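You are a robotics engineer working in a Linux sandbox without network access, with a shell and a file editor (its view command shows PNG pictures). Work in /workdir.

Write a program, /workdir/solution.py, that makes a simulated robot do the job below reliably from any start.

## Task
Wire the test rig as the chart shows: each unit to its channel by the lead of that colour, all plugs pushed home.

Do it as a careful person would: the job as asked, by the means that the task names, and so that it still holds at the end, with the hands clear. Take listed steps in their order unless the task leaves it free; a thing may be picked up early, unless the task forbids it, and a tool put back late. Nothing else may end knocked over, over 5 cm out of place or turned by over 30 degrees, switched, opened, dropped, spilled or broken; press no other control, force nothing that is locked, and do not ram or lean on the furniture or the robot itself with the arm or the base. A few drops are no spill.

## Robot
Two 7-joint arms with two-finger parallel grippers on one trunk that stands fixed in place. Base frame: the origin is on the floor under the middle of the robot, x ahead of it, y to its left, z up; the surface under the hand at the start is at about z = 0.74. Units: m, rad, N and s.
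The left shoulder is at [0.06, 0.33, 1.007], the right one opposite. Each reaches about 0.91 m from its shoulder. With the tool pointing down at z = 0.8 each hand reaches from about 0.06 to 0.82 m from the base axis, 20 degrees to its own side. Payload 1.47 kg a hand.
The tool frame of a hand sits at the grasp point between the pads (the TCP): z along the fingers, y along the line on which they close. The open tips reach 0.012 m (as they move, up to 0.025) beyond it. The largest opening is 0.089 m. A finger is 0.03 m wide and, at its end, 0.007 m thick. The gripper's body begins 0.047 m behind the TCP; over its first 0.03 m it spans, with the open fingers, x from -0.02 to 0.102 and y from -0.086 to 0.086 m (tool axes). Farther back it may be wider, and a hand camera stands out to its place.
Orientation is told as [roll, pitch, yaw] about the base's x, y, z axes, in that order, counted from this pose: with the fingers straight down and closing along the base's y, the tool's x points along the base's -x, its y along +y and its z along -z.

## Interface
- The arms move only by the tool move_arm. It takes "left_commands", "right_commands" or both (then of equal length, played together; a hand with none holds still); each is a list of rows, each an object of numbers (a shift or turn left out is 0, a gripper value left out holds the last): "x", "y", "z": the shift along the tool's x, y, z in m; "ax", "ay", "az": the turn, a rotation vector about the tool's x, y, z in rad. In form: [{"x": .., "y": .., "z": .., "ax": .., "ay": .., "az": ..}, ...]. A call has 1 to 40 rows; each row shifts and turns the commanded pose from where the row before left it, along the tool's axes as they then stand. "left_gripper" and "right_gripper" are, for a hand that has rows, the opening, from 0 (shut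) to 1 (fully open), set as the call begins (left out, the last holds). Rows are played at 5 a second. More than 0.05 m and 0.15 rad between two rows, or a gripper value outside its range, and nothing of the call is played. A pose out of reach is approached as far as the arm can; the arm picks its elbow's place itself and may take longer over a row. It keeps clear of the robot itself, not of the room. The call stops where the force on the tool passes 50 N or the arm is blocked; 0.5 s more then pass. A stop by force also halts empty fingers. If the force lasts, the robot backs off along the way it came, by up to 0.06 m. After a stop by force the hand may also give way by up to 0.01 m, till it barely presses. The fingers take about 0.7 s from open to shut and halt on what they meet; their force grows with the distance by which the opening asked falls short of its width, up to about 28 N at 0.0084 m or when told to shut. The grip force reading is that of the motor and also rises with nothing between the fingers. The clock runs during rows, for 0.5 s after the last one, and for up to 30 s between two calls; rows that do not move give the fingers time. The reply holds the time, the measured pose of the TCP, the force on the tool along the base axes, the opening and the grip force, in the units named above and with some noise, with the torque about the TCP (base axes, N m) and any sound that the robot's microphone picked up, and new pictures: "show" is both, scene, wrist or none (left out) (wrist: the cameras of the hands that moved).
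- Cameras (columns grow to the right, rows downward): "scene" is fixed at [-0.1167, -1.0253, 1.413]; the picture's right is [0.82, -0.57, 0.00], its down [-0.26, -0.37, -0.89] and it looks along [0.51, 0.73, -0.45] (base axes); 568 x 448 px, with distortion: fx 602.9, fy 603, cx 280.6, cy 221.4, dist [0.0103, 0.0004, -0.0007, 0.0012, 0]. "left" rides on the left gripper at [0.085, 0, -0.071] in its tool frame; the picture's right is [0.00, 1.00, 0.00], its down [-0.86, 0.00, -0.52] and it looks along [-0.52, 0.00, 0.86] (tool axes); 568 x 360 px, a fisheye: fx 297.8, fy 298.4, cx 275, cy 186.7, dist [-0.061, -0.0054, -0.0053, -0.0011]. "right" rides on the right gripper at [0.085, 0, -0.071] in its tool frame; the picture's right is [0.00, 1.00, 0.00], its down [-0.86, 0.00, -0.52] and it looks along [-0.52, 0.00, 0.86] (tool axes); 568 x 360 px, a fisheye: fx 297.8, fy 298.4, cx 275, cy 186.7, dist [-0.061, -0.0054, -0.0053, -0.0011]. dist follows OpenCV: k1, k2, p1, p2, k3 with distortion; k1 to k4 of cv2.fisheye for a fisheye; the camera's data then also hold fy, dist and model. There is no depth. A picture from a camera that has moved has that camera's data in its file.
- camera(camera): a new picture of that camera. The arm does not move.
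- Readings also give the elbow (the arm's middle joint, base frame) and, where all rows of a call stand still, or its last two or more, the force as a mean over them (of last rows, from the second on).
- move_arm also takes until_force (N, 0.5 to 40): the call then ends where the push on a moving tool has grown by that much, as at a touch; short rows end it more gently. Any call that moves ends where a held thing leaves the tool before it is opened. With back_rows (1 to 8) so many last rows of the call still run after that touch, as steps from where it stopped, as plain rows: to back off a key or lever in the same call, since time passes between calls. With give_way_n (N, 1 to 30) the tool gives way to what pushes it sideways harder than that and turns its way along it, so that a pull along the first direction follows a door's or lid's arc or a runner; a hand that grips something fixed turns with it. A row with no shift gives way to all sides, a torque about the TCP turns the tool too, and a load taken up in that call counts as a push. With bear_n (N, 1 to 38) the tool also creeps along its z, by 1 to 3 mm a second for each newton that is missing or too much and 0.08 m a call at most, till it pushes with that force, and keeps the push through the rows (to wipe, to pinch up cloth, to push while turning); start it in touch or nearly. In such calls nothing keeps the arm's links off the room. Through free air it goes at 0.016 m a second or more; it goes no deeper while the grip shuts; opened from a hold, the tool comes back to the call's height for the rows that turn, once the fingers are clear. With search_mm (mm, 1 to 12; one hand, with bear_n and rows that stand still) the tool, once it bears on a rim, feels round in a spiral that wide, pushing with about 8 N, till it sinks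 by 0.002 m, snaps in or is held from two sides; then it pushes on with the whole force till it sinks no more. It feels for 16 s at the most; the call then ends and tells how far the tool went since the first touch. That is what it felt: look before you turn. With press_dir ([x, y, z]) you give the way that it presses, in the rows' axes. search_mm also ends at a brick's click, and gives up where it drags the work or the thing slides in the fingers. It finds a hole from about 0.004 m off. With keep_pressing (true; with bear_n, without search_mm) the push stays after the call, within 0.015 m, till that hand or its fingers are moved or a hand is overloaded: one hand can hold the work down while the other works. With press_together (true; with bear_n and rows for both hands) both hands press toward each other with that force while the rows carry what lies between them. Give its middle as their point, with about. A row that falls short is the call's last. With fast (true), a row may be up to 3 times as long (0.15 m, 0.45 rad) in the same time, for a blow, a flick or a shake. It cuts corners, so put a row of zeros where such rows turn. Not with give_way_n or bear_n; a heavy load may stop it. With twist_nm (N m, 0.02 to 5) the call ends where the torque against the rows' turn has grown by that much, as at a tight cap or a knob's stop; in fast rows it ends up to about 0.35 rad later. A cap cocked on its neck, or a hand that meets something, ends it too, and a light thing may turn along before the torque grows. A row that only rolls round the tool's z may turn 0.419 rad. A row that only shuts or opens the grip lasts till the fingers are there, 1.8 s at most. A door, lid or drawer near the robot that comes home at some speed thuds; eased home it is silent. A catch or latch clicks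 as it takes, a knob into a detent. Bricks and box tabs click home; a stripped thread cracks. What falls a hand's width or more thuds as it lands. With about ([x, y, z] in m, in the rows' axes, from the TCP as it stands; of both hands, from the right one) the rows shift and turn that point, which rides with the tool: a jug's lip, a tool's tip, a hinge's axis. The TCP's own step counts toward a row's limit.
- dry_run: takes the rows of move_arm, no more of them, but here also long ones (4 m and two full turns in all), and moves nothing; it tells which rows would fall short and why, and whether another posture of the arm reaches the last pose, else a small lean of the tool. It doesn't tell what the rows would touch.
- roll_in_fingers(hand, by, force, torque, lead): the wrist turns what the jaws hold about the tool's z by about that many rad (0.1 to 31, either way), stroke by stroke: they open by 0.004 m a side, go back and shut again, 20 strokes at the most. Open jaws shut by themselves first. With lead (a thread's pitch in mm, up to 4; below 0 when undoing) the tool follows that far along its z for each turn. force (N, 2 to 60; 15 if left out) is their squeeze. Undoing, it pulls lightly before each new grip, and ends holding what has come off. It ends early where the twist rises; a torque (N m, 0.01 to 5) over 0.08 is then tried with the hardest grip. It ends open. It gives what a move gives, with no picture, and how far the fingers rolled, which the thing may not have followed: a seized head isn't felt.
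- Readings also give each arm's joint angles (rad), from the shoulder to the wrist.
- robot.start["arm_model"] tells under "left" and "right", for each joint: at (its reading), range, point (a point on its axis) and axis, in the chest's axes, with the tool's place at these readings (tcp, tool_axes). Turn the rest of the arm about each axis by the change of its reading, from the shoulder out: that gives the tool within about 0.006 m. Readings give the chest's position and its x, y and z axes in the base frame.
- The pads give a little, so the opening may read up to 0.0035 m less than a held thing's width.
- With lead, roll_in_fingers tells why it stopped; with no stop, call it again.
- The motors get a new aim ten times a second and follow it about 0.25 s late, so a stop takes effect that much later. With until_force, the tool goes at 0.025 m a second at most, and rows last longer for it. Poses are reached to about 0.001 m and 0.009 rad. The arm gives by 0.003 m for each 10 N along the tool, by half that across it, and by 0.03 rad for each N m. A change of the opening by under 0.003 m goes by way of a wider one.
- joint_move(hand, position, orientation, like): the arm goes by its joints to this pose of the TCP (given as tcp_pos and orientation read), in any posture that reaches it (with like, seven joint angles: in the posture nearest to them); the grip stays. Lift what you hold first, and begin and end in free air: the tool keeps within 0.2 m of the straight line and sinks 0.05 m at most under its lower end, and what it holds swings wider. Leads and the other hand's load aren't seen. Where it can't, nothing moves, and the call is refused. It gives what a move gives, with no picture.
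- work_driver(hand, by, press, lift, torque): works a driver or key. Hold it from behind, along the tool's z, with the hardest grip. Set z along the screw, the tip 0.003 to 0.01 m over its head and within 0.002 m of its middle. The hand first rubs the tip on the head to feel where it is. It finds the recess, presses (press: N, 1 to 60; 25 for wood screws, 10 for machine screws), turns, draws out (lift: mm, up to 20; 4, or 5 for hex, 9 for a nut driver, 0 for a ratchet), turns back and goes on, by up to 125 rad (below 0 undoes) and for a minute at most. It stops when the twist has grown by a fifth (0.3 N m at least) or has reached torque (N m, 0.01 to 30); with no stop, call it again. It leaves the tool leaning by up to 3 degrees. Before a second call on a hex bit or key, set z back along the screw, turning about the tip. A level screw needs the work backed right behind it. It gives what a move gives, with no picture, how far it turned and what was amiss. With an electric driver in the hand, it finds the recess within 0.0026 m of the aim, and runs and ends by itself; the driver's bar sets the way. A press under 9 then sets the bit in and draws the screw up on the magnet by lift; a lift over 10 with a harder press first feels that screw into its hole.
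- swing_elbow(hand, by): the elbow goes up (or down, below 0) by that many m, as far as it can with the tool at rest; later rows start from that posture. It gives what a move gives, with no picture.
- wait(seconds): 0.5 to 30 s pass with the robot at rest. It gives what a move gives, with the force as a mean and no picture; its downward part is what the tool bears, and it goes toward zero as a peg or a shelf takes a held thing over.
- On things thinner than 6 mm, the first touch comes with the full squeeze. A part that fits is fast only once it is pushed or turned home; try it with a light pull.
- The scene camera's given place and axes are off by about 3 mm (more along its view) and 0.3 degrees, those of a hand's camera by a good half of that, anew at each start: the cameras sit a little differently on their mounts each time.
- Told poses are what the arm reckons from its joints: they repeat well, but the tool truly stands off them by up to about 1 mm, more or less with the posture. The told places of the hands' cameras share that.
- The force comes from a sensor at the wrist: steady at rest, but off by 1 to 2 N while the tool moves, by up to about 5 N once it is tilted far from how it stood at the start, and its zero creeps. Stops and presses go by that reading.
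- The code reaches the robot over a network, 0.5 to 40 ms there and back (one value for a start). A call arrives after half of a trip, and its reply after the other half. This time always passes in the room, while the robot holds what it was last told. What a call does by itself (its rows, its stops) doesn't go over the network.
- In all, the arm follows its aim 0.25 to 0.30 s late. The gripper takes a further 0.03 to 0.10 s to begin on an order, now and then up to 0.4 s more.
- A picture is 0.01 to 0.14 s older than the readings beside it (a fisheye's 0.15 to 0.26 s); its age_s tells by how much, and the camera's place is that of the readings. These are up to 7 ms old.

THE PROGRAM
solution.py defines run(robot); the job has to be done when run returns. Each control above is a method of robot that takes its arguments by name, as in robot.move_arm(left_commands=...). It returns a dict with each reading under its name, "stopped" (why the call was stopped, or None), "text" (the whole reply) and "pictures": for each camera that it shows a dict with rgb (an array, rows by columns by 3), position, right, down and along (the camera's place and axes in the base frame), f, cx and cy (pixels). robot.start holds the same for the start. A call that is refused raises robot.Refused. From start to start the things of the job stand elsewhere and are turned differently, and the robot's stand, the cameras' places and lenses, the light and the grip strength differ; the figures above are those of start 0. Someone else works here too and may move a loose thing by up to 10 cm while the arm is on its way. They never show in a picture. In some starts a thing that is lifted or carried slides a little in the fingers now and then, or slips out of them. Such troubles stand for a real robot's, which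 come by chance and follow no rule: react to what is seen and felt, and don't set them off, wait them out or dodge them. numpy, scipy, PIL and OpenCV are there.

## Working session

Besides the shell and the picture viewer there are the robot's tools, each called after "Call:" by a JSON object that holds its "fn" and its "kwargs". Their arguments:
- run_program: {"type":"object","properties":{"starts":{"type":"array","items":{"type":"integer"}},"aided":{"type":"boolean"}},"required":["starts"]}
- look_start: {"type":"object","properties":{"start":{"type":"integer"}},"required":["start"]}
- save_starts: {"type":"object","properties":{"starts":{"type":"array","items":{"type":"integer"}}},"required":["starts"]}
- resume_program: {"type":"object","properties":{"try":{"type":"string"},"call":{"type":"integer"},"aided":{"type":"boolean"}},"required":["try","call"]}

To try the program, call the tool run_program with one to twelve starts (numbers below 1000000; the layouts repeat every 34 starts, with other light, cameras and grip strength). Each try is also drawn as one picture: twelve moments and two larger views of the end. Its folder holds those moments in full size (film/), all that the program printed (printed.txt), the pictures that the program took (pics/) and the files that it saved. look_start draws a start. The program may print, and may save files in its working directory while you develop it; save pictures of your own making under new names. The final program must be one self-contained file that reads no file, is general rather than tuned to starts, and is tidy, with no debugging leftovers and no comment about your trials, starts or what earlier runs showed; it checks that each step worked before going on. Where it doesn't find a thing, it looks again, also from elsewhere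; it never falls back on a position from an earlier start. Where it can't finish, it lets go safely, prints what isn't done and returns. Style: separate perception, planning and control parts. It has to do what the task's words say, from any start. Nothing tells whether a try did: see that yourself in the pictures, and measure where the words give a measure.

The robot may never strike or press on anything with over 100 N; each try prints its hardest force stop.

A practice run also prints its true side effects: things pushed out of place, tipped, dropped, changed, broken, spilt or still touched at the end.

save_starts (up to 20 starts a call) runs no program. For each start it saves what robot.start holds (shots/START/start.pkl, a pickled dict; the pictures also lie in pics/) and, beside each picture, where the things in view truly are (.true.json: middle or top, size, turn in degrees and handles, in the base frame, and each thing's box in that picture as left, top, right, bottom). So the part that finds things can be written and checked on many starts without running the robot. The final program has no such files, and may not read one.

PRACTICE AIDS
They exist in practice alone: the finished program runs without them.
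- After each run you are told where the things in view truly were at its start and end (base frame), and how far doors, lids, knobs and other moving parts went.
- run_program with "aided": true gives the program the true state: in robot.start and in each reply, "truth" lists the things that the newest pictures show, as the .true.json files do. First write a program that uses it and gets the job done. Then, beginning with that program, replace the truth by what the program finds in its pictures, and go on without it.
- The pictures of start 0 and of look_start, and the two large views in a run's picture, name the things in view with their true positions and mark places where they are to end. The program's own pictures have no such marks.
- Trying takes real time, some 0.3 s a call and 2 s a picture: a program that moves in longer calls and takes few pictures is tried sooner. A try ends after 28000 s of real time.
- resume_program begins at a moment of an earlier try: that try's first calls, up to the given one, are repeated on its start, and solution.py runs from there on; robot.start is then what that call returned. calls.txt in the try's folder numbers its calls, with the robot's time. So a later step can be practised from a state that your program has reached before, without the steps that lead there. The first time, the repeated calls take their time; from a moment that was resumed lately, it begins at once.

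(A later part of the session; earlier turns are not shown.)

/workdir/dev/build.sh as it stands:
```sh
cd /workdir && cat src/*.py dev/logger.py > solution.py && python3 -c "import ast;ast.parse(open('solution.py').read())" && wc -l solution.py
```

```bash
cd /workdir; cat src/30_plan.py
```

```text
# ======================================================================
# Planning
# ======================================================================

SHOULDER = (0.06, 0.33)
CARRY_Z = TABLE_Z + 0.105
HAUL_Z = TABLE_Z + 0.22
LOOP_OUT = 0.165
LANE_OUT = 0.21
FAR = 0.25
YAW_SLACK = 0.35
HAND_OUTLINE = np.array([(0.02, 0.06, 0), (0.02, -0.06, 0), (-0.105, 0.04, 0), (-0.105, -0.04, 0)])
PLUG_AND_FINGERS = np.array([(x, 0, 0) for x in (-0.06, -0.03, 0.0, 0.03)]
                            + [(x, y, 0) for x in (-0.018, 0.004) for y in (-0.014, 0.014)])


@dataclass(frozen=True)
class Hold:
    """Where along a plug the fingers close, its width there, the room they need, and the hand's turn to it."""
    at: float
    width: float
    room: float
    turn: float


# Best first. Only with the first can a plug be pushed in; the others serve to lay it down elsewhere.
HOLDS = [Hold(*part, turn) for part in ((-GRIP_BACK, BODY_WIDTH, 0.020), (PIN_TIP - 0.010, PIN_WIDTH, 0.010))
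         for turn in (0.0, np.pi)]


@dataclass
class Grip:
    hand: str
    pose: np.ndarray
    hold: Hold


@dataclass
class Carry:
    """Take a plug and bring it into a socket, or lay it down at `goal`.

    Its mate may trail behind; going by way of `haul` draws that one out of the other leads.
    """
    plug: Plug
    grip: Grip
    trails: bool
    socket: int = None
    goal: np.ndarray = None
    haul: np.ndarray = None


@dataclass
class Tug:
    """Take a cable at `grip` and drag it to `goal`."""
    hand: str
    colour: str
    grip: np.ndarray
    goal: np.ndarray


def from_shoulder(hand, position):
    """The level distance and the bearing of a position from the hand's shoulder."""
    x, y = position[0] - SHOULDER[0], position[1] - SIDE[hand] * SHOULDER[1]
    return np.hypot(x, y), np.arctan2(y, x)


def nearer_hand(position):
    return min(HANDS, key=lambda hand: from_shoulder(hand, position)[0])


def stance(rig, hand, position, yaw, slack=0.0):
    """The pose there, within `slack` of that yaw, that the arm reaches clear of the rig; or None."""
    distance, bearing = from_shoulder(hand, position)
    if not 0.22 < distance < 0.69 or -SIDE[hand] * position[1] > position[0] - 0.18:
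        return None
    inward = min(0.55, 1.5 * (0.80 - distance))
    for miss in sorted(np.arange(-slack, slack + 0.01, 0.05), key=abs):
        turn = (SIDE[hand] * (yaw + miss - bearing) + inward) % (2 * np.pi)
        if turn < 4.6 and rig.out(position + HAND_OUTLINE @ turned(yaw + miss).T).min() > 0.002:
            return pose_at(position, bearing + SIDE[hand] * (turn - inward))
    return None


def grip_on(rig, hand, plug, hold=HOLDS[0], slack=YAW_SLACK):
    return stance(rig, hand, at_height(plug.along(hold.at), GRIP_Z), plug.yaw + hold.turn, slack)


def grip_on_cable(rig, hand, point, yaw):
    return stance(rig, hand, at_height(point, max(GRIP_Z - 0.0005, point[2] + 0.016)), yaw, YAW_SLACK)


def beside(rig, hand, grip):
    """A pose to one side of a grip, from which the hand's camera sees how high the plug lies."""
    poses = [shifted(grip, shift * heading(grip[3] + np.pi / 2)) for shift in (0.07, -0.07, 0.04, -0.04)]
    return next((pose for pose in poses if rig.out(pose[:3]) > 0.05
                 and stance(rig, hand, pose[:3], pose[3]) is not None), grip)


def is_free(bench, plug, hold):
    """Whether the fingers can close on the plug and on nothing else."""
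    return (not bench.lies_on(plug, hold.at - 0.017, hold.at + 0.018, hold.width / 2)
            and bench.side_room(plug, hold.at) > hold.room)


def carrying_way(rig, start, end, trails):
    """Up, across and down; along the lane where the other plug trails, so that it passes the wired loops."""
    start_above = at_height(start, max(start[2], CARRY_Z))
    end_above = at_height(shifted(end, -0.01 * rig.inward), CARRY_Z)
    lane = []
    for share, out in ((0.2, LANE_OUT - 0.01), (0.95, LANE_OUT - 0.045)) if trails else ():
        pose = start_above + share * (end_above - start_above)
        lane.append(shifted(pose, rig.inward * (rig.out(pose[:3]) - out)))
    return [start_above, *lane, end_above, end]


class Planner:
    """Chooses the next move from what the bench shows.

    The leads are laid one over the other, never over a loose plug: such a plug is first put
    aside into the lane, the strip of the bench that lies before the loops of the wired leads.
    """

    def __init__(self, rig, wiring, seated, bench, awkward, laid):
        """awkward: places where a grip failed; laid: the colours of the plugs laid down so far."""
        self.rig, self.wiring, self.seated, self.bench = rig, wiring, seated, bench
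        self.awkward, self.laid = awkward, laid
        unfinished = [colour for colour in wiring if self.open_sockets(colour)]
        self.order = min(itertools.permutations(unfinished), key=self.trouble)

    def next_move(self):
        return next((move for colour in self.order for move in self.moves_toward(colour) if move), None)

    def moves_toward(self, colour):
        """The moves that bring a lead on, best first; None stands for one that can't be made."""
        plugs = [plug for other in others(colour) for plug in self.bench.plugs[other] if self.laid.count(other) < 6]
        for plug in sorted(plugs, key=lambda plug: -abs(self.rig.side(plug.centre))):
            if self.covers(colour, plug) and not self.is_pinned(plug, colour):
                yield self.unclasp(plug, colour) or self.put_aside(plug)
        for plug, socket in self.errands(colour):
            yield self.bring(plug, socket)
        yield from self.draw_out(colour)

    def open_sockets(self, colour):
        return [socket for socket in self.wiring[colour] if socket not in self.seated]

    def ends(self, colour):
        """The lead's plugs whose places are known, loose or in their sockets."""
        return self.bench.plugs[colour] + [seated_plug(self.rig, socket, colour)
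                                           for socket in self.wiring[colour] if socket in self.seated]

    def mates(self, plug):
        """The lead's other plug, if that is seen to lie loose."""
        return [mate for mate in self.bench.plugs[plug.colour] if mate is not plug]

    def passes(self, plug, goal, mate):
        right, left = sorted(self.rig.side(place) for place in (plug.centre, goal))
        return right < self.rig.side(mate.centre) < left

    def way(self, plug, socket):
        return SOCKET_OFFSETS[socket] - self.rig.side(plug.centre)

    def errands(self, colour):
        """Loose plugs with their sockets, paired and ordered so that neither has to pass the other."""
        plugs = sorted(self.bench.plugs[colour], key=lambda plug: -self.rig.side(plug.centre))
        sockets = self.open_sockets(colour)
        if len(plugs) < 2:
            return [(plug, min(sockets, key=lambda socket: abs(self.way(plug, socket)))) for plug in plugs]
        left, right = zip(plugs, sockets)
        gaps = self.way(plugs[1], sockets[0]), -self.way(plugs[0], sockets[1])
        return [left, right] if (gaps[0] < gaps[1]) == (min(gaps) > 0.05) else [right, left]

    def covers(self, colour, plug, margin=0.0):
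        """Whether the wired lead's loop would lie around, on or close to the plug."""
        left, right = SOCKET_OFFSETS[list(self.wiring[colour])]
        across = (self.rig.side(plug.centre) - (left + right) / 2) / ((left - right) / 2 + 0.04 + margin)
        return across ** 4 + (self.rig.out(plug.centre) / (LOOP_OUT + 0.025 + margin)) ** 4 < 1

    def trails_over(self, colour, plug):
        """Whether the lead has to be drawn a long way, and past the plug."""
        return any(abs(self.way(own, socket)) > FAR and -0.15 < self.way(plug, socket) / self.way(own, socket) < 1
                   for own, socket in self.errands(colour))

    def hindrance(self, plug, colours):
        return sum(self.covers(colour, plug) + 2 * self.trails_over(colour, plug) for colour in colours)

    def trouble(self, order):
        return ([len(self.open_sockets(colour)) for colour in order],
                sum(self.hindrance(plug, order[:k]) for k, colour in enumerate(order)
                    for plug in self.bench.plugs[colour]),
                [sum(abs(self.way(*errand)) for errand in self.errands(colour)) for colour in order])

    def earlier(self, colour):
        return self.order[:self.order.index(colour)]

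    def grips(self, plug, *places):
        """The ways to take the plug, by their holds; of these first the one whose hand best reaches all places."""
        grips = [Grip(hand, pose, hold) for hold in HOLDS if is_free(self.bench, plug, hold) for hand in HANDS
                 if (pose := grip_on(self.rig, hand, plug, hold)) is not None and not self.is_awkward(pose[:3])]
        return sorted(grips, key=lambda grip: HOLDS.index(grip.hold) + abs(np.sin(grip.pose[3] - plug.yaw)) + max(
            abs(from_shoulder(grip.hand, place)[0] - 0.4) for place in (plug.centre, *places)))

    def put_aside(self, plug, make_room=True):
        """Lay the plug in the lane; but first its mate, where it would have to pass that one."""
        grips = self.grips(plug)
        side = self.rig.side(plug.centre)
        for grip in grips:
            goal = self.free_spot(plug, grip, side + 0.08 * np.sign(side), [grip.hand])
            if goal is not None:
                passed = [mate for mate in self.mates(plug) if make_room and self.passes(plug, goal[:3], mate)]
                return (passed and self.put_aside(passed[0], False)) or Carry(plug, grip, self.trails(plug, goal), goal=goal)
        return None if grips else self.tug(plug.colour, self.bench.cable_of(plug))

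    def encloses(self, colour, point):
        """Whether the point lies within the loop of that lead."""
        loop = max((self.bench.cable_of(end) for end in self.ends(colour)), key=len, default=point[None])
        loop = np.concatenate([loop, self.rig.point(0.0, self.rig.side(loop[[-1, 0]]), 0.0)])
        return cv2.pointPolygonTest(np.float32(1000 * loop[:, :2]), tuple(1000 * point[:2]), False) > 0

    def is_pinned(self, plug, colour):
        """Whether the plug lies within that lead's loop, which its cable leaves from underneath."""
        return self.bench.crossings(plug, colour)[1][:1] == [False] and self.encloses(colour, plug.centre)

    def unclasp(self, plug, colour):
        """Where its cable runs over and then under that lead, lay the plug back into the lead's loop.

        The lead can then be lifted off it, and the two don't stay linked.
        """
        places, on_top = self.bench.crossings(plug, colour)
        if on_top != [True, False]:
            return None
        spots = [Plug(plug.colour, places[1] + 0.055 * heading(yaw), turned(yaw))
                 for yaw in self.rig.yaw + np.arange(-1.5, 1.55, 0.1)]
        spots = [spot for spot in spots if self.encloses(colour, spot.centre)]
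        spots.sort(key=lambda spot: -self.bench.distance(spot.along([0.0, 0.03]), others(plug.colour)).sum())
        for spot, grip in itertools.product(spots, self.grips(plug)):
            goal = grip_on(self.rig, grip.hand, spot, grip.hold)
            if goal is not None:
                return Carry(plug, grip, False, goal=goal)
        return None

    def bring(self, plug, socket):
        """Plug it in; or, where no one grip can do that, lay it down for a better one."""
        before_socket = self.rig.sockets[socket] - 0.023 * self.rig.inward
        takers = [hand for hand in HANDS if stance(self.rig, hand, before_socket, self.rig.yaw) is not None]
        grips = self.grips(plug, before_socket)
        for grip in grips:
            if grip.hand in takers and grip.hold is HOLDS[0]:
                return Carry(plug, grip, self.trails(plug, before_socket), socket,
                             haul=self.haul(plug.colour, grip.hand, socket))
        for grip in grips if takers else ():
            goal = self.free_spot(plug, grip, SOCKET_OFFSETS[socket] - self.way(plug, socket) / 3, takers)
            if goal is not None:
                return Carry(plug, grip, self.trails(plug, goal), goal=goal)
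        return self.tug(plug.colour, self.bench.cable_of(plug))

    def trails(self, plug, goal):
        """Whether the lead's other end is loose and would be drawn along."""
        end = next((mate.centre for mate in self.mates(plug)), self.bench.cable_of(plug)[-1])
        return len(self.open_sockets(plug.colour)) == 2 and np.linalg.norm(end - goal[:3]) > CABLE_LENGTH

    def is_caught(self, colour):
        """Whether the lead has both plugs loose and runs over or under a wired one."""
        wired = [other for other in COLOURS if not self.open_sockets(other)]
        return bool(wired) and len(self.open_sockets(colour)) == 2 and any(
            self.bench.distance(self.bench.cable_of(plug), wired).min() < 0.005 for plug in self.bench.plugs[colour])

    def haul(self, colour, hand, socket):
        """A high pose by way of which the lead comes clear of the others; None if it needs none.

        From a plug that it pins it is lifted off. If it is caught itself, it is drawn out beyond
        its socket, till the wired leads come taut and let it go.
        """
        places = [(at_height(plug.centre, HAUL_Z), 0.0) for other in others(colour)
                  for plug in self.bench.plugs[other] if self.covers(colour, plug, 0.03) and self.is_pinned(plug, colour)]
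        if SIDE[hand] * SOCKET_OFFSETS[socket] > FAR and self.is_caught(colour):
            places += [(self.rig.point(out, SIDE[hand] * 0.47, HAUL_Z), SIDE[hand]) for out in (0.29, 0.27, 0.25, 0.21)]
        poses = (stance(self.rig, hand, place, self.rig.yaw + turn, 0.5) for place, turn in places)
        return next((pose for pose in poses if pose is not None), None)

    def is_awkward(self, place):
        return any(np.linalg.norm((place - other)[:2]) < 0.01 for other in self.awkward)

    def tethered(self, colour, point, length):
        """Whether so much cable would be too short between the point and the lead's plug in its socket."""
        return any(np.linalg.norm(point - (self.rig.sockets[socket] - 0.07 * self.rig.inward)) > length - 0.06
                   for socket in self.wiring[colour] if socket in self.seated)

    def drawback(self, spot, own=()):
        """What speaks against a plug lying so: little room to other leads and to `own` points, or being in the way."""
        outline = spot.around(PLUG_AND_FINGERS)
        room = min([0.025, *self.bench.distance(outline, others(spot.colour)),
                    *np.linalg.norm(outline[:, None, :2] - np.reshape(own, (-1, 3))[:, :2], axis=2).min(axis=0)])
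        return 0.003 * self.hindrance(spot, self.earlier(spot.colour)) - room

    def free_spot(self, plug, grip, side, takers):
        """The pose for laying a plug down about that far to the left, where each of the takers can get it."""
        mates = [end for end in self.ends(plug.colour) if end is not plug]
        own = np.array([point for mate in mates
                        for point in (mate.centre, mate.along(PIN_TIP), *self.bench.cable_of(mate)[:20])])
        near = self.rig.point(LANE_OUT, side, LYING_Z)
        spots = [Plug(plug.colour, self.rig.point(out, side, LYING_Z), turned(self.rig.yaw))
                 for out in np.arange(0.09, 0.23, 0.015) for side in np.arange(-0.37, 0.375, 0.01)]
        spots = [spot for spot in spots if not self.tethered(plug.colour, spot.along(-0.05), CABLE_LENGTH)
                 and not any(self.covers(colour, spot, 0.015) for colour in self.earlier(plug.colour))]

        def cost(spot):
            passes = any(self.passes(plug, spot.centre, mate) for mate in mates)
            return 0.04 * np.linalg.norm(spot.centre - near) + self.drawback(spot, own) + 0.01 * passes

        for spot in sorted(spots, key=cost):
            pose = grip_on(self.rig, grip.hand, spot, grip.hold, slack=0.0)
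            if pose is not None and all(grip_on(self.rig, hand, spot, slack=0.0) is not None for hand in takers):
                return pose
        return None

    def draw_out(self, colour):
        """Where a plug or its cable is hidden, follow the cable from the other plug and tug at its far end."""
        for end in self.ends(colour):
            cable = self.bench.cable_of(end)
            for tail in [mate.along(-PLUG_TAIL) for mate in self.mates(end)]:
                cable = np.array([*cable[:np.linalg.norm(cable - tail, axis=1).argmin()], tail])
                yield self.tug(colour, cable[::-1], farthest=0.29)
            if len(self.ends(colour)) == 1:
                yield self.tug(colour, cable[::-1], farthest=0.29)

    def tug(self, colour, cable, farthest=0.16):
        """Drag the plug at the cable's start into the clear, by a free stretch of that cable."""
        lengths = np.cumsum(np.linalg.norm(np.diff(cable, axis=0, prepend=cable[:1]), axis=1))
        bodies = [np.linalg.norm(cable - plug.centre, axis=1) - 0.025 for plug in self.bench.plugs[colour]]
        room = np.minimum(np.min([self.bench.distance(cable, others(colour)), *bodies], axis=0), 0.025)
        usable = [k for k in range(2, len(cable) - 1) if lengths[k] < farthest and room[k] > 0.012
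                  and self.rig.out(cable[k]) < BENCH_DEPTH - 0.01 and not self.is_awkward(cable[k])]
        for k in sorted(usable, key=lambda k: 0.1 * lengths[k] - room[k]):
            toward = cable[k - 1] - cable[k + 1]
            yaw = np.arctan2(toward[1], toward[0])
            for hand, flip in itertools.product(sorted(HANDS, key=lambda h: from_shoulder(h, cable[k])[0]), (0, np.pi)):
                grip = grip_on_cable(self.rig, hand, cable[k], yaw + flip)
                goal = None if grip is None else self.tug_goal(colour, hand, grip, cable[0], lengths[k], yaw)
                if goal is not None:
                    return Tug(hand, colour, grip, goal)
        return None

    def tug_goal(self, colour, hand, grip, tail, length, yaw):
        """The pose to which the hand drags the cable, `length` behind the plug's tail; or None."""
        options = []
        for turn, drag in itertools.product(np.arange(-2.4, 2.5, 0.3), (0.07, 0.10, 0.14)):
            plug = Plug(colour, tail + (PLUG_TAIL - drag) * heading(yaw + turn), turned(yaw + turn))
            place = at_height(plug.along(-PLUG_TAIL - length), GRIP_Z)
            goal = stance(self.rig, hand, place, grip[3] + turn, 1.0)
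            if (goal is not None and abs(goal[3] - grip[3] - turn) < 1.1
                    and all(0.06 < self.rig.out(p) < most and abs(self.rig.side(p)) < 0.40
                            for p, most in ((plug.centre, 0.235), (place, BENCH_DEPTH + 0.02)))
                    and not self.tethered(colour, place, CABLE_LENGTH - length)
                    and any(grip_on(self.rig, h, plug, slack=0.0) is not None for h in HANDS)):
                options.append((0.004 * abs(turn) + 0.05 * drag + self.drawback(plug), goal))
        return min(options, key=lambda option: option[0])[1] if options else None
```

```bash
cd /workdir; cat src/40_arms.py src/45_hands.py
```

```text
# ======================================================================
# Control: the arms
# ======================================================================

SWIFT, CARRYING, SLOW, CREEPING = 0.045, 0.022, 0.005, 0.002


class Arms:
    """Moves the hands through poses [x, y, z, yaw, pitch, roll], and keeps the newest readings."""

    def __init__(self, robot):
        self.robot = robot
        self.reading = robot.start
        self.heard = ""
        self.mounts = {hand: np.zeros(6) for hand in HANDS}
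        self.aim = {hand: np.zeros(6) for hand in HANDS}
        self.aim = {hand: self.pose(hand) for hand in HANDS}
        self._doubt = {hand: 0.5 for hand in HANDS}

    def pose(self, hand):
        roll, pitch, yaw = self.reading[f"{hand}_orientation"]
        yaw = self.aim[hand][3] + wrapped(yaw - self.aim[hand][3])
        return np.array([*self.reading[f"{hand}_tcp_pos"], yaw, pitch, roll])

    def opening(self, hand):
        return self.reading[f"{hand}_opening"]

    def force(self, hand):
        return np.array(self.reading[f"{hand}_ft_force"])

    def look(self, hand):
        return View(self.robot.camera(camera=hand)["pictures"][hand], hand, self.mounts[hand])

    def move(self, hand, *poses, **options):
        return self.move_all({hand: poses}, **options)

    def grip(self, hand, opening):
        self.move(hand, opening=opening, rest=1, free=False)

    def search(self, hand):
        """Press ahead and feel round for a hole."""
        self.move(hand, rest=2, bear_n=9, press_dir=[-1, 0, 0], search_mm=7, free=False)
        self.aim[hand], self._doubt[hand] = self.pose(hand), 0.8

    def unwind(self, hand, pose):
        """Go by the joints to a pose in free air, into a posture far from their ends."""
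        inward = -SIDE[hand] * from_shoulder(hand, pose)[1]
        posture = [0.2 + inward, -0.2, -0.2, 1.9, 0.0, 1.5, inward + SIDE[hand] * pose[3] - 3.05]
        try:
            self.reading = self.robot.joint_move(hand=hand, position=pose[:3].tolist(),
                                                 orientation=pose[:2:-1].tolist(), like=list(map(float, posture)))
        except self.robot.Refused as refusal:
            _note(f'refused {refusal}')
            return self.move(hand, pose)
        return self._arrived(hand, pose, True)

    def move_all(self, ways, step=SWIFT, opening=None, rest=0, free=True, **options):
        """Go through each hand's poses, then rest for some rows. True if nothing cut that short.

        free says that the move ends in free air, so the readings tell where the arm really aims.
        """
        tracks = {hand: self._track(hand, poses, step) for hand, poses in ways.items()}
        count = max(len(track) for track in tracks.values()) - 1 + rest
        for hand, track in tracks.items():
            track += [track[-1]] * (count + 1 - len(track))
            if opening is not None:
                options[f"{hand}_gripper"] = float(min(opening / FULL_OPENING, 1.0))
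        self.heard = ""
        for first in range(0, count, 40):
            parts = {hand: track[first:first + 41] for hand, track in tracks.items()}
            self.reading = self.robot.move_arm(
                **{f"{hand}_commands": self._rows(part) for hand, part in parts.items()}, **options)
            self.heard += str(self.reading.get("heard") or "")
            if not all([self._arrived(hand, part[-1], free) for hand, part in parts.items()]):
                return False
        for hand in ways if free else ():
            self.aim[hand] = self.aim[hand] + self._doubt[hand] * (self.pose(hand) - self.aim[hand])
            self._doubt[hand] = max(0.2, self._doubt[hand] / (1 + self._doubt[hand]))
        return True

    def _arrived(self, hand, goal, free):
        self.aim[hand] = (self.aim[hand] + goal) / 2
        pose = self.pose(hand)
        miss = np.linalg.norm(pose[:3] - goal[:3]) + 0.08 * np.linalg.norm(pose[3:] - goal[3:])
        arrived = not self.reading["stopped"] and miss < (0.008 if free else 0.03)
        self.aim[hand] = goal if arrived else pose
        if not arrived:
            self._doubt[hand] = 0.8
        return arrived

    def _track(self, hand, poses, step):
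        track = [self.aim[hand]]
        for goal in poses:
            change = goal - track[-1]
            count = int(np.ceil(max(np.linalg.norm(change[:3]) / step, np.linalg.norm(change[3:]) / 0.13, 1e-6)))
            track += list(np.linspace(track[-1], goal, count + 1)[1:])
        return track

    @staticmethod
    def _rows(track):
        rows = []
        for before, after in zip(track, track[1:]):
            axes = tool_axes(*before[3:])
            shift = (after[:3] - before[:3]) @ axes
            turn = Rotation.from_matrix(axes.T @ tool_axes(*after[3:])).as_rotvec()
            rows.append(dict(zip(("x", "y", "z", "ax", "ay", "az"), np.round([*shift, *turn], 7).tolist())))
        return rows


# ======================================================================
# Control: taking, laying down and plugging in
# ======================================================================

HOVER_Z = TABLE_Z + 0.105
CLEAR_Z = TABLE_Z + 0.21
LOOKING, LETTING_GO, LAYING_DOWN = 0.05, 0.028, 0.062
UNDER_FINGERS = np.array([(x, y, 0) for x in (-0.013, -0.005, 0.003, 0.012) for y in (-0.02, -0.012, 0.012, 0.02)])

# A held plug is told by its pin's tip: ahead of, beside and above the grasp point.
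USUAL_TIP = np.array([GRIP_BACK + PIN_TIP, 0.0, LYING_Z - GRIP_Z])


class Hand:
    """What one hand can do at the rig."""

    def __init__(self, arms, name, rig):
        self.arms, self.name, self.rig = arms, name, rig

    @property
    def aim(self):
        return self.arms.aim[self.name]

    @property
    def pose(self):
        return self.arms.pose(self.name)

    @property
    def opening(self):
        return self.arms.opening(self.name)

    def move(self, *poses, **options):
        return self.arms.move(self.name, *poses, **options)

    def feel(self, *poses, force=4, step=SLOW, **options):
        """Go through the poses. False where the hand met something on the way."""
        return self.move(*poses, step=step, until_force=force, free=False, **options)

    def look_from(self, *poses, **options):
        self.move(*poses, rest=2, **options)
        return self.arms.look(self.name)

    def hover(self, pose):
        far = np.linalg.norm(pose[:2] - self.aim[:2]) > 0.15 and self.aim[2] > CLEAR_Z - 0.02
        heights = (CLEAR_Z, HOVER_Z) if far else (HOVER_Z,)
        return self.look_from(*(at_height(pose, z) for z in heights), opening=LOOKING)

    def let_go(self, opening=LETTING_GO):
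        """Open the fingers and rise. If a cable has caught on them, slacken it and turn out of it."""
        self.arms.grip(self.name, max(opening, self.opening + 0.003))
        place = pose_at(self.pose[:3], self.aim[3])
        self.move(place, at_height(place, HOVER_Z), step=CARRYING)
        for turn in (0.3, 1.5, 0.3, 2.5):
            clear = pose_at(at_height(place[:3], CLEAR_Z), place[3] + SIDE[self.name] * turn)
            if self.feel(clear, force=6) or not self.arms.reading["stopped"]:
                return
            _note('HOOKED')
            self.move(at_height(place, HOVER_Z), step=CARRYING, opening=LAYING_DOWN)

    def close_at(self, grip, opening, colour):
        """Come down and shut the fingers. False where they met something too high up, or caught another lead."""
        self.move(at_height(grip, HOVER_Z), shifted(grip, 0.025 * UP), step=0.012, opening=opening)
        if not self.feel(grip):
            if self.aim[2] > grip[2] + 0.006:
                return False
            self.move(shifted(self.aim, 0.001 * UP), free=False)
        self.arms.grip(self.name, 0.0)
        return not snared(self.arms.look(self.name), self.pose, colour)

    def take(self, plug, grip, bench, hold):
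        """Take the plug. Gives its tip's place in the hand, or None with the hand empty and clear."""
        opening = float(np.clip(2 * (bench.side_room(plug, hold.at) - 0.011), hold.width + 0.006, hold.width + 0.018))
        over_cable = bench.distance(plug.around(UNDER_FINGERS + [hold.at, 0, 0]), others(plug.colour)).min() < 0.006
        raised = max(plug.centre[2] - LYING_Z - 0.002, 0.0035 if over_cable else 0.0)
        closed = self.close_at(shifted(grip, raised * UP), opening, plug.colour)
        _note(f'closed {closed} opening {self.opening} z {self.pose[2]} raised {raised:.4f} pre {opening:.3f}')
        if not closed or not -0.0025 < self.opening - hold.width < (0.006 if plug.on_edge else 0.002):
            self.let_go()
            return None
        ahead = heading(self.pose[3])
        tip_z = plug.along(PIN_TIP)[2]
        tip_z = LYING_Z + 0.0003 if abs(tip_z - LYING_Z) < 0.002 else tip_z
        tip = np.array([(plug.centre - self.pose[:3]) @ ahead + PIN_TIP, 0.0, tip_z - self.pose[2]])
        if bench.lies_on(plug, 0.011, PIN_TIP + 0.004, 0.004):
            _note('slide back')
            self.feel(shifted(self.aim, 0.002 * UP - 0.04 * heading(plug.yaw)), force=8)
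        return tip

    def carry(self, goal, trails=False):
        """False where the plug slipped or the hand didn't get there."""
        arrived = self.move(*carrying_way(self.rig, self.aim, goal, trails), step=CARRYING, rest=1)
        _note('carried' if arrived and self.opening > 0.01 else f'CARRY FAILED opening {self.opening} {self.arms.reading["stopped"]}')
        return arrived and self.opening > 0.01

    def haul(self, pose):
        """Draw the held plug's lead out toward the pose, as far as it comes with a light pull."""
        self.move(at_height(self.aim, CARRY_Z), step=CARRYING)
        self.feel(pose, force=12)
        _note(f'hauled {self.arms.reading["stopped"]}')

    def lay_down(self, goal, trails=False):
        self.carry(shifted(goal, 0.015 * UP), trails)
        self.set_down()

    def set_down(self):
        """Lower what the fingers still hold to the bench, and open wide, so that its cable can't wedge it in them."""
        if self.opening > 0.001:
            place = shifted(self.aim, min(self.rig.out(self.aim[:3]) - 0.09, 0.0) * self.rig.inward)
            self.move(at_height(place, GRIP_Z + 0.015), step=CARRYING)
            self.feel(at_height(self.aim, GRIP_Z))
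        self.let_go(LAYING_DOWN)

    def tug(self, grip, goal, colour):
        """Drag a lead along the bench by its cable. False if the fingers didn't get it, or it stuck."""
        dragged = self.close_at(grip, 0.018, colour) and 0.0008 < self.opening < 0.009
        _note(f'tug caught {dragged} {self.opening}')
        if dragged:
            dragged = self.feel(shifted(self.aim, 0.01 * UP), shifted(goal, 0.02 * UP), force=10)
            _note(f'tug dragged {dragged} {self.arms.reading["stopped"]}')
            self.feel(at_height(self.aim, GRIP_Z + 0.004))
        self.let_go()
        return dragged

    def facing(self, socket, tip, depth):
        """The pose at which the pin's tip is that deep in the socket."""
        return pose_at(self.rig.sockets[socket] + depth * self.rig.inward - turned(self.rig.yaw) @ tip, self.rig.yaw)

    def depth(self, tip):
        return tip[0] - self.rig.out(self.pose[:3])

    def plug_in(self, socket, colour, tip):
        """From just before the socket: find the hole and push the plug home; else draw it back."""
        self.move(self.facing(socket, tip, -0.006), step=SLOW, rest=2)
        idle = self.arms.force(self.name)
        if not self.feel(self.facing(socket, tip, 0.016), force=6, step=CREEPING) and self.depth(tip) < 0.007:
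            _note(f'touch {self.depth(tip):.4f}')
            self.arms.search(self.name)
            _note(f'searched {self.depth(tip):.4f} {self.arms.heard}')
        if self.depth(tip) > 0.005 and self.push_home(tip, idle):
            return True
        if self.depth(tip) > 0.014 and self.push_again(socket, colour):
            return True
        self.feel(shifted(self.aim, -0.045 * self.rig.inward), force=30)
        return False

    def push_home(self, tip, idle):
        """Push till the plug has snapped in and goes no deeper. idle is the force's reading in free air.

        The arm bends under the push, which would bind the pin: so each step yields to the
        side force and sets the hand square again.
        """
        snapped, square = "snap" in self.arms.heard, np.array([self.rig.yaw, 0.0, 0.0])
        for _ in range(20):
            force = self.arms.force(self.name) - idle
            push, depth = -force @ self.rig.inward, self.depth(tip)
            step = shifted(self.aim, 0.003 * self.rig.inward + 0.0003 * (force + push * self.rig.inward))
            step[3:] += np.clip(0.6 * (square - self.pose[3:]), -0.015, 0.015)
            self.move(step, rest=1, free=False)
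            snapped = snapped or "snap" in self.arms.heard
            _note(f'step {self.depth(tip):.4f} {(self.arms.force(self.name) - idle).round(1)} {self.arms.heard}')
            stuck = self.depth(tip) - depth < 0.001 and push > (8 if snapped else 26)
            if stuck or self.rig.out(self.pose[:3]) < FINGER_WIDTH / 2 + 0.003:
                break
        _note(f'pushed depth {self.depth(tip):.4f} {"snap" if snapped else ""} force {self.arms.force(self.name)}')
        self.move(pose_at(self.pose[:3], self.rig.yaw), step=SLOW, free=False)
        return snapped

    def push_again(self, socket, colour):
        """Open the fingers at a plug that stands out of its socket, see how far, take it anew and push it home."""
        self.arms.grip(self.name, LETTING_GO)
        behind = self.facing(socket, USUAL_TIP, 0.0)
        self.feel(behind)
        gap = socket_gap(self.look_from(), self.rig, socket, colour)
        _note(f'REGRIP {gap}')
        self.feel(self.facing(socket, USUAL_TIP, PIN_LENGTH - (0.015 if gap is None else gap)), rest=2)
        idle = self.arms.force(self.name)
        self.arms.grip(self.name, 0.0)
        return self.opening > 0.01 and self.push_home(USUAL_TIP, idle)

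    def reseat(self, socket, colour):
        above = at_height(self.facing(socket, USUAL_TIP, 0.02), HOVER_Z)
        self.move(at_height(above, CLEAR_Z), above, opening=LETTING_GO)
        if self.feel(self.facing(socket, USUAL_TIP, 0.02)):
            self.push_again(socket, colour)
        self.let_go()
```

```bash
cd /workdir; cat src/50_job.py; cat dev/logger.py; cat tmp/sum.py
```

```text
# ======================================================================
# The job
# ======================================================================

# Viewpoints as (out, side, z, pitch) at the rig; those of the survey are mirrored for the right hand, with a yaw.
SURVEY = (((0.08, 0.20, 0.89, -0.3), -0.3), ((0.06, 0.235, 0.87, -0.5), 0.0),
          ((0.055, 0.18, 0.82, 0.0), 0.0), ((0.07, 0.17, 0.86, -0.2), 0.6))
CHANNEL_VIEW = (0.09, 0.0, 0.92, -0.5)
CHART_VIEWS = ((0.07, 0.0, 1.02, -0.8), (0.05, 0.07, 1.04, -0.75), (0.05, -0.07, 1.04, -0.75), (0.02, 0.0, 1.0, -0.85))
INSPECTION = ((0.03, 0.2), (0.08, 0.0))
SOCKET_GROUPS = ((0, 1), (2, 3, 4, 5), (6, 7))
MOST_MOVES = 45


class Unfinished(Exception):
    """The job can't go on."""


class Job:
    def __init__(self, robot):
        self.arms = Arms(robot)
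        self.views = [View(robot.start["pictures"][hand], hand) for hand in HANDS]
        self.rig = self.wiring = self.hand = None
        self.seated, self.pressed, self.awkward, self.laid = {}, set(), [], []

    def do(self):
        self.find_rig()
        self.survey()
        self.read_chart()
        for _ in range(MOST_MOVES):
            if len(self.seated) < len(SOCKET_OFFSETS):
                self.make_move()
            elif self.inspect():
                return
        raise Unfinished("it didn't work in many tries")

    def find_rig(self):
        self.rig = locate_rig(self.views)
        for x, pitch in ((0.38, 0.0), (0.45, -0.2), (0.38, -0.4)):
            if self.rig is None:
                self.arms.move_all({hand: [pose_at((x, SIDE[hand] * 0.2, 1.0), 0.0, pitch)] for hand in HANDS}, rest=2)
                self.views = [self.arms.look(hand) for hand in HANDS]
                self.rig = locate_rig(self.views)
        if self.rig is None:
            raise Unfinished("the rig isn't to be seen")

    def survey(self):
        """Look at the sockets from close by, to learn just where they are and how the cameras sit."""
        for hand in HANDS:
            self.withdraw(hand)
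        for (out, side, z, pitch), yaw in SURVEY:
            self.arms.move_all({hand: [self.viewpoint(out, SIDE[hand] * side, z, pitch, SIDE[hand] * yaw)]
                                for hand in HANDS}, rest=2)
            self.views += [self.arms.look(hand) for hand in HANDS]
        self.rig, self.arms.mounts = calibrate(self.views, self.rig)
        _note('rig', (self.rig.origin, self.rig.yaw, self.arms.mounts))
        self.views = [View(view.picture, view.hand, self.arms.mounts[view.hand]) for view in self.views]
        self.arms.move_all({hand: [at_height(self.arms.aim[hand], CLEAR_Z)] for hand in HANDS})

    def viewpoint(self, out, side, z, pitch, yaw=0.0):
        return pose_at(self.rig.point(out, side, z), self.rig.yaw + yaw, pitch)

    def read_chart(self):
        for hand in sorted(HANDS, key=lambda hand: from_shoulder(hand, self.rig.origin)[0]):
            self.use(hand)
            self.views.append(self.hand.look_from(self.viewpoint(*CHANNEL_VIEW)))
            for place in CHART_VIEWS:
                self.views.append(self.hand.look_from(self.viewpoint(*place)))
                self.wiring = read_chart(self.views[-1], self.views, self.rig)
                if self.wiring:
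                    return
        raise Unfinished("the chart can't be read")

    def withdraw(self, hand):
        if self.arms.aim[hand][2] < CLEAR_Z - 0.01:
            self.arms.move(hand, at_height(self.arms.aim[hand], CLEAR_Z), step=CARRYING)
        self.arms.unwind(hand, pose_at((0.30, SIDE[hand] * 0.47, 1.05), SIDE[hand] * 0.85))

    def use(self, hand):
        """One hand works at a time; the other waits at its own side."""
        if self.hand is None or self.hand.name != hand:
            self.withdraw(next(other for other in HANDS if other != hand))
            self.hand = Hand(self.arms, hand, self.rig)

    def look_over(self, aside):
        """See the whole bench from above, and each half from closer by if a plug is missing."""
        if aside:
            self.use(max(HANDS, key=lambda hand: SIDE[hand] * aside))
        name = self.hand.name
        side = next(side for side in SIDE[name] * np.arange(abs(aside), 0.5, 0.02)
                    if from_shoulder(name, self.rig.point(0.12, side, 0))[0] < 0.57 or abs(side) > 0.2)
        self.arms.unwind(name, self.viewpoint(0.12, side, 1.05, 0.2))
        bench = Bench([self.hand.look_from(opening=FULL_OPENING)], self.rig, self.seated)
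        for side in SIDE[name] * np.array([0.0, 0.22, -0.22]):
            if sum(map(len, bench.plugs.values())) + len(self.seated) < len(SOCKET_OFFSETS):
                _note('MISSING')
                place = self.viewpoint(0.16, side, 0.96, 0.2)
                self.use(nearer_hand(place))
                bench = Bench(bench.views + [self.hand.look_from(place, opening=FULL_OPENING)], self.rig, self.seated)
        _note('bench ' + str({c: [(round(float(self.rig.out(p.centre)), 3), round(float(self.rig.side(p.centre)), 3), round(float(p.yaw), 2)) for p in ps] for c, ps in bench.plugs.items() if ps}), dict(self.seated))
        return bench

    def make_move(self):
        for aside in (0.0, 0.18, -0.18):
            planner = Planner(self.rig, self.wiring, self.seated, self.look_over(aside), self.awkward, self.laid)
            move = planner.next_move()
            if move is not None:
                _note(f'MOVE {"".join(c[0] for c in planner.order)} ' + (f'{move.hand} TUG {_at(self.rig, move.grip)}' if isinstance(move, Tug) else f'{move.grip.hand} {[move.plug.colour, "BACK", "PIN", "QIN"][HOLDS.index(move.grip.hold)]} {_at(self.rig, move.grip.pose)}') + f' -> {move.socket if move.goal is None else _at(self.rig, move.goal)}')
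                return (self.tug if isinstance(move, Tug) else self.carry)(move, planner)
            _note('NO MOVE')
            self.awkward.clear()
        raise Unfinished("no loose plug can be found and reached")

    def close_look(self, plug, grip):
        """See the plug from beside and from above. Gives plug, pose and bench, or None if it can't be taken there."""
        place, views = beside(self.rig, grip.hand, grip.pose), []
        for _ in range(2):
            views.append(self.hand.hover(place))
            bench = Bench(views[-1:], self.rig, self.seated)
            shift, seen = min(((np.linalg.norm(seen.centre - plug.centre), seen) for seen in bench.plugs[plug.colour]),
                              default=(1.0, None), key=lambda pair: pair[0])
            if shift > 0.03:
                _note('not under the hand')
                return None
            plug = refitted(views, triangulated(views, plug, seen)) if len(views) > 1 else seen
            place = grip_on(self.rig, grip.hand, plug, grip.hold)
            if place is None:
                return None
        _note(f'hover q {plug.quality:.2f} room {bench.side_room(plug, grip.hold.at):.3f} free {is_free(bench, plug, grip.hold) and plug.quality > 0.5}', (plug.colour, plug.centre, plug.axes))
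        return (plug, place, bench) if plug.quality > 0.5 and is_free(bench, plug, grip.hold) else None

    def carry(self, move, planner):
        self.use(move.grip.hand)
        sight = self.close_look(move.plug, move.grip)
        tip = sight and self.hand.take(*sight, move.grip.hold)
        if tip is None:
            self.awkward.append(move.grip.pose[:3])
            self.hand.move(at_height(self.hand.aim, CLEAR_Z))
        elif move.socket is None:
            self.hand.lay_down(move.goal, move.trails)
            self.laid.append(move.plug.colour)
        else:
            self.connect(move, tip, planner)

    def connect(self, move, tip, planner):
        if move.haul is not None:
            self.hand.haul(move.haul)
        if not self.hand.carry(self.hand.facing(move.socket, tip, -0.012), move.trails and move.haul is None):
            self.hand.set_down()
        elif self.hand.plug_in(move.socket, move.plug.colour, tip):
            self.seated[move.socket] = move.plug.colour
            self.hand.let_go()
        else:
            _note(f'INSERT FAILED opening {self.hand.opening}')
            spot = planner.free_spot(move.plug, move.grip, SOCKET_OFFSETS[move.socket], [move.grip.hand])
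            self.hand.lay_down(move.grip.pose if spot is None else spot)

    def tug(self, move, planner):
        self.use(move.hand)
        views = [self.hand.hover(place) for place in (beside(self.rig, move.hand, move.grip), move.grip)]
        cable = cable_under(views + planner.bench.views[:1], move.colour, move.grip)
        pose = cable and grip_on_cable(self.rig, move.hand, *cable)
        _note(f'cable {cable}')
        if pose is None or not self.hand.tug(pose, move.goal, move.colour):
            self.awkward.append(move.grip[:3])
            self.hand.move(at_height(self.hand.aim, CLEAR_Z))

    def inspect(self):
        """Look at every socket, and press on a plug that stands out. True if all were home."""
        all_home = True
        for sockets in SOCKET_GROUPS[::int(SIDE[self.hand.name])]:
            for socket, gap in self.faults_at(sockets).items():
                all_home = False
                if gap is None:
                    del self.seated[socket]
                else:
                    self.hand.reseat(socket, self.seated[socket])
                    self.pressed.add(socket)
        return all_home

    def faults_at(self, sockets):
        """{socket: gap} for those where neither of two views shows the plug home."""
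        faults = dict.fromkeys(sockets)
        for out, pitch in INSPECTION:
            if faults:
                place = self.viewpoint(out, SOCKET_OFFSETS[list(faults)].mean(), 0.91, pitch)
                self.use(nearer_hand(place))
                view = self.hand.look_from(at_height(place, CLEAR_Z), place, opening=FULL_OPENING)
                gaps = {socket: socket_gap(view, self.rig, socket, self.seated[socket]) for socket in faults}
                faults = {socket: gap for socket, gap in gaps.items()
                          if gap is None or gap > (0.003 if socket in self.pressed else 0.002)}
        return faults

    def finish(self):
        """Leave both hands empty and clear."""
        if self.hand and self.hand.opening < LETTING_GO - 0.004:
            self.hand.set_down()
        for hand in HANDS:
            self.withdraw(hand)

    def left_undone(self):
        return [colour for colour in COLOURS if list(self.seated.values()).count(colour) < 2]


def run(robot):
    job = Job(robot)
    try:
        job.do()
        print("All four leads are wired as the chart shows.")
    except (Unfinished, robot.Refused, ValueError) as reason:
        print(f"Not done: {reason}. Leads not wired: {', '.join(job.left_undone()) or 'none, but a plug stands out'}.")
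    job.finish()


# ---- development logger ----
import pickle as _pickle, time as _time, traceback as _tb
_run = run
class _Proxy:
    def __init__(s, robot):
        s._r = robot; s.Refused = robot.Refused; s.log = []
        s.start = {k: v for k, v in robot.start.items() if k != 'truth'}
        s.log.append(('start', {}, robot.start, []))
    def __getattr__(s, name):
        f = getattr(s._r, name)
        def call(**k):
            r = f(**k)
            s.log.append((name, k, r, [fr.name for fr in _tb.extract_stack()[-7:-1]]))
            return {k: v for k, v in r.items() if k != 'truth'}
        return call
def run(robot):
    global _P
    _P = _Proxy(robot); t0 = _time.time()
    try:
        _run(_P)
    finally:
        _pickle.dump(dict(log=_P.log, notes=_NOTES), open('log.pkl', 'wb'))
        open('notes.txt', 'w').write('\n'.join(f'{n} {t}' for n, t, _ in _NOTES) + '\n')
        print('real time', round(_time.time() - t0))
_NOTES = []
def _note(text, data=None):
    _NOTES.append((len(_P.log) - 1, text, data))
def _at(rig, p):
    return f'({rig.out(p[:3]):.2f},{rig.side(p[:3]):.2f},{p[3]:.1f})'
import sys,glob,re
for run in sys.argv[1:]:
  for f in sorted(glob.glob(f'/workdir/runs/{run}/notes.txt')):
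    out=[]
    for l in open(f):
        l=l.strip()
        if re.match(r'\d+ (step|carried|gap \d -?0.00(0|1[0-4])|cable \(|bench|before|paired|rig|pushed.*snap|hover.*True|closed True opening 0.01[45])',l) or not l: continue
        m=re.match(r'(\d+) MOVE (\w+) (\w)\w+ (\w)\w+ (\S+) -> (.*)',l)
        if m: out.append(f'|{m[1]} {m[3].upper()}{m[4]}'+(m[6] if len(m[6])<3 else f'{m[5]}>{m[6]}'))
        else: out.append('['+l.split(' ',1)[1][:75]+']')
    print(f.split('/')[-2],' '.join(out))
```

```bash
cd /workdir; sh dev/build.sh; cp -r src tmp/src_027
```

```text
1589 solution.py
```

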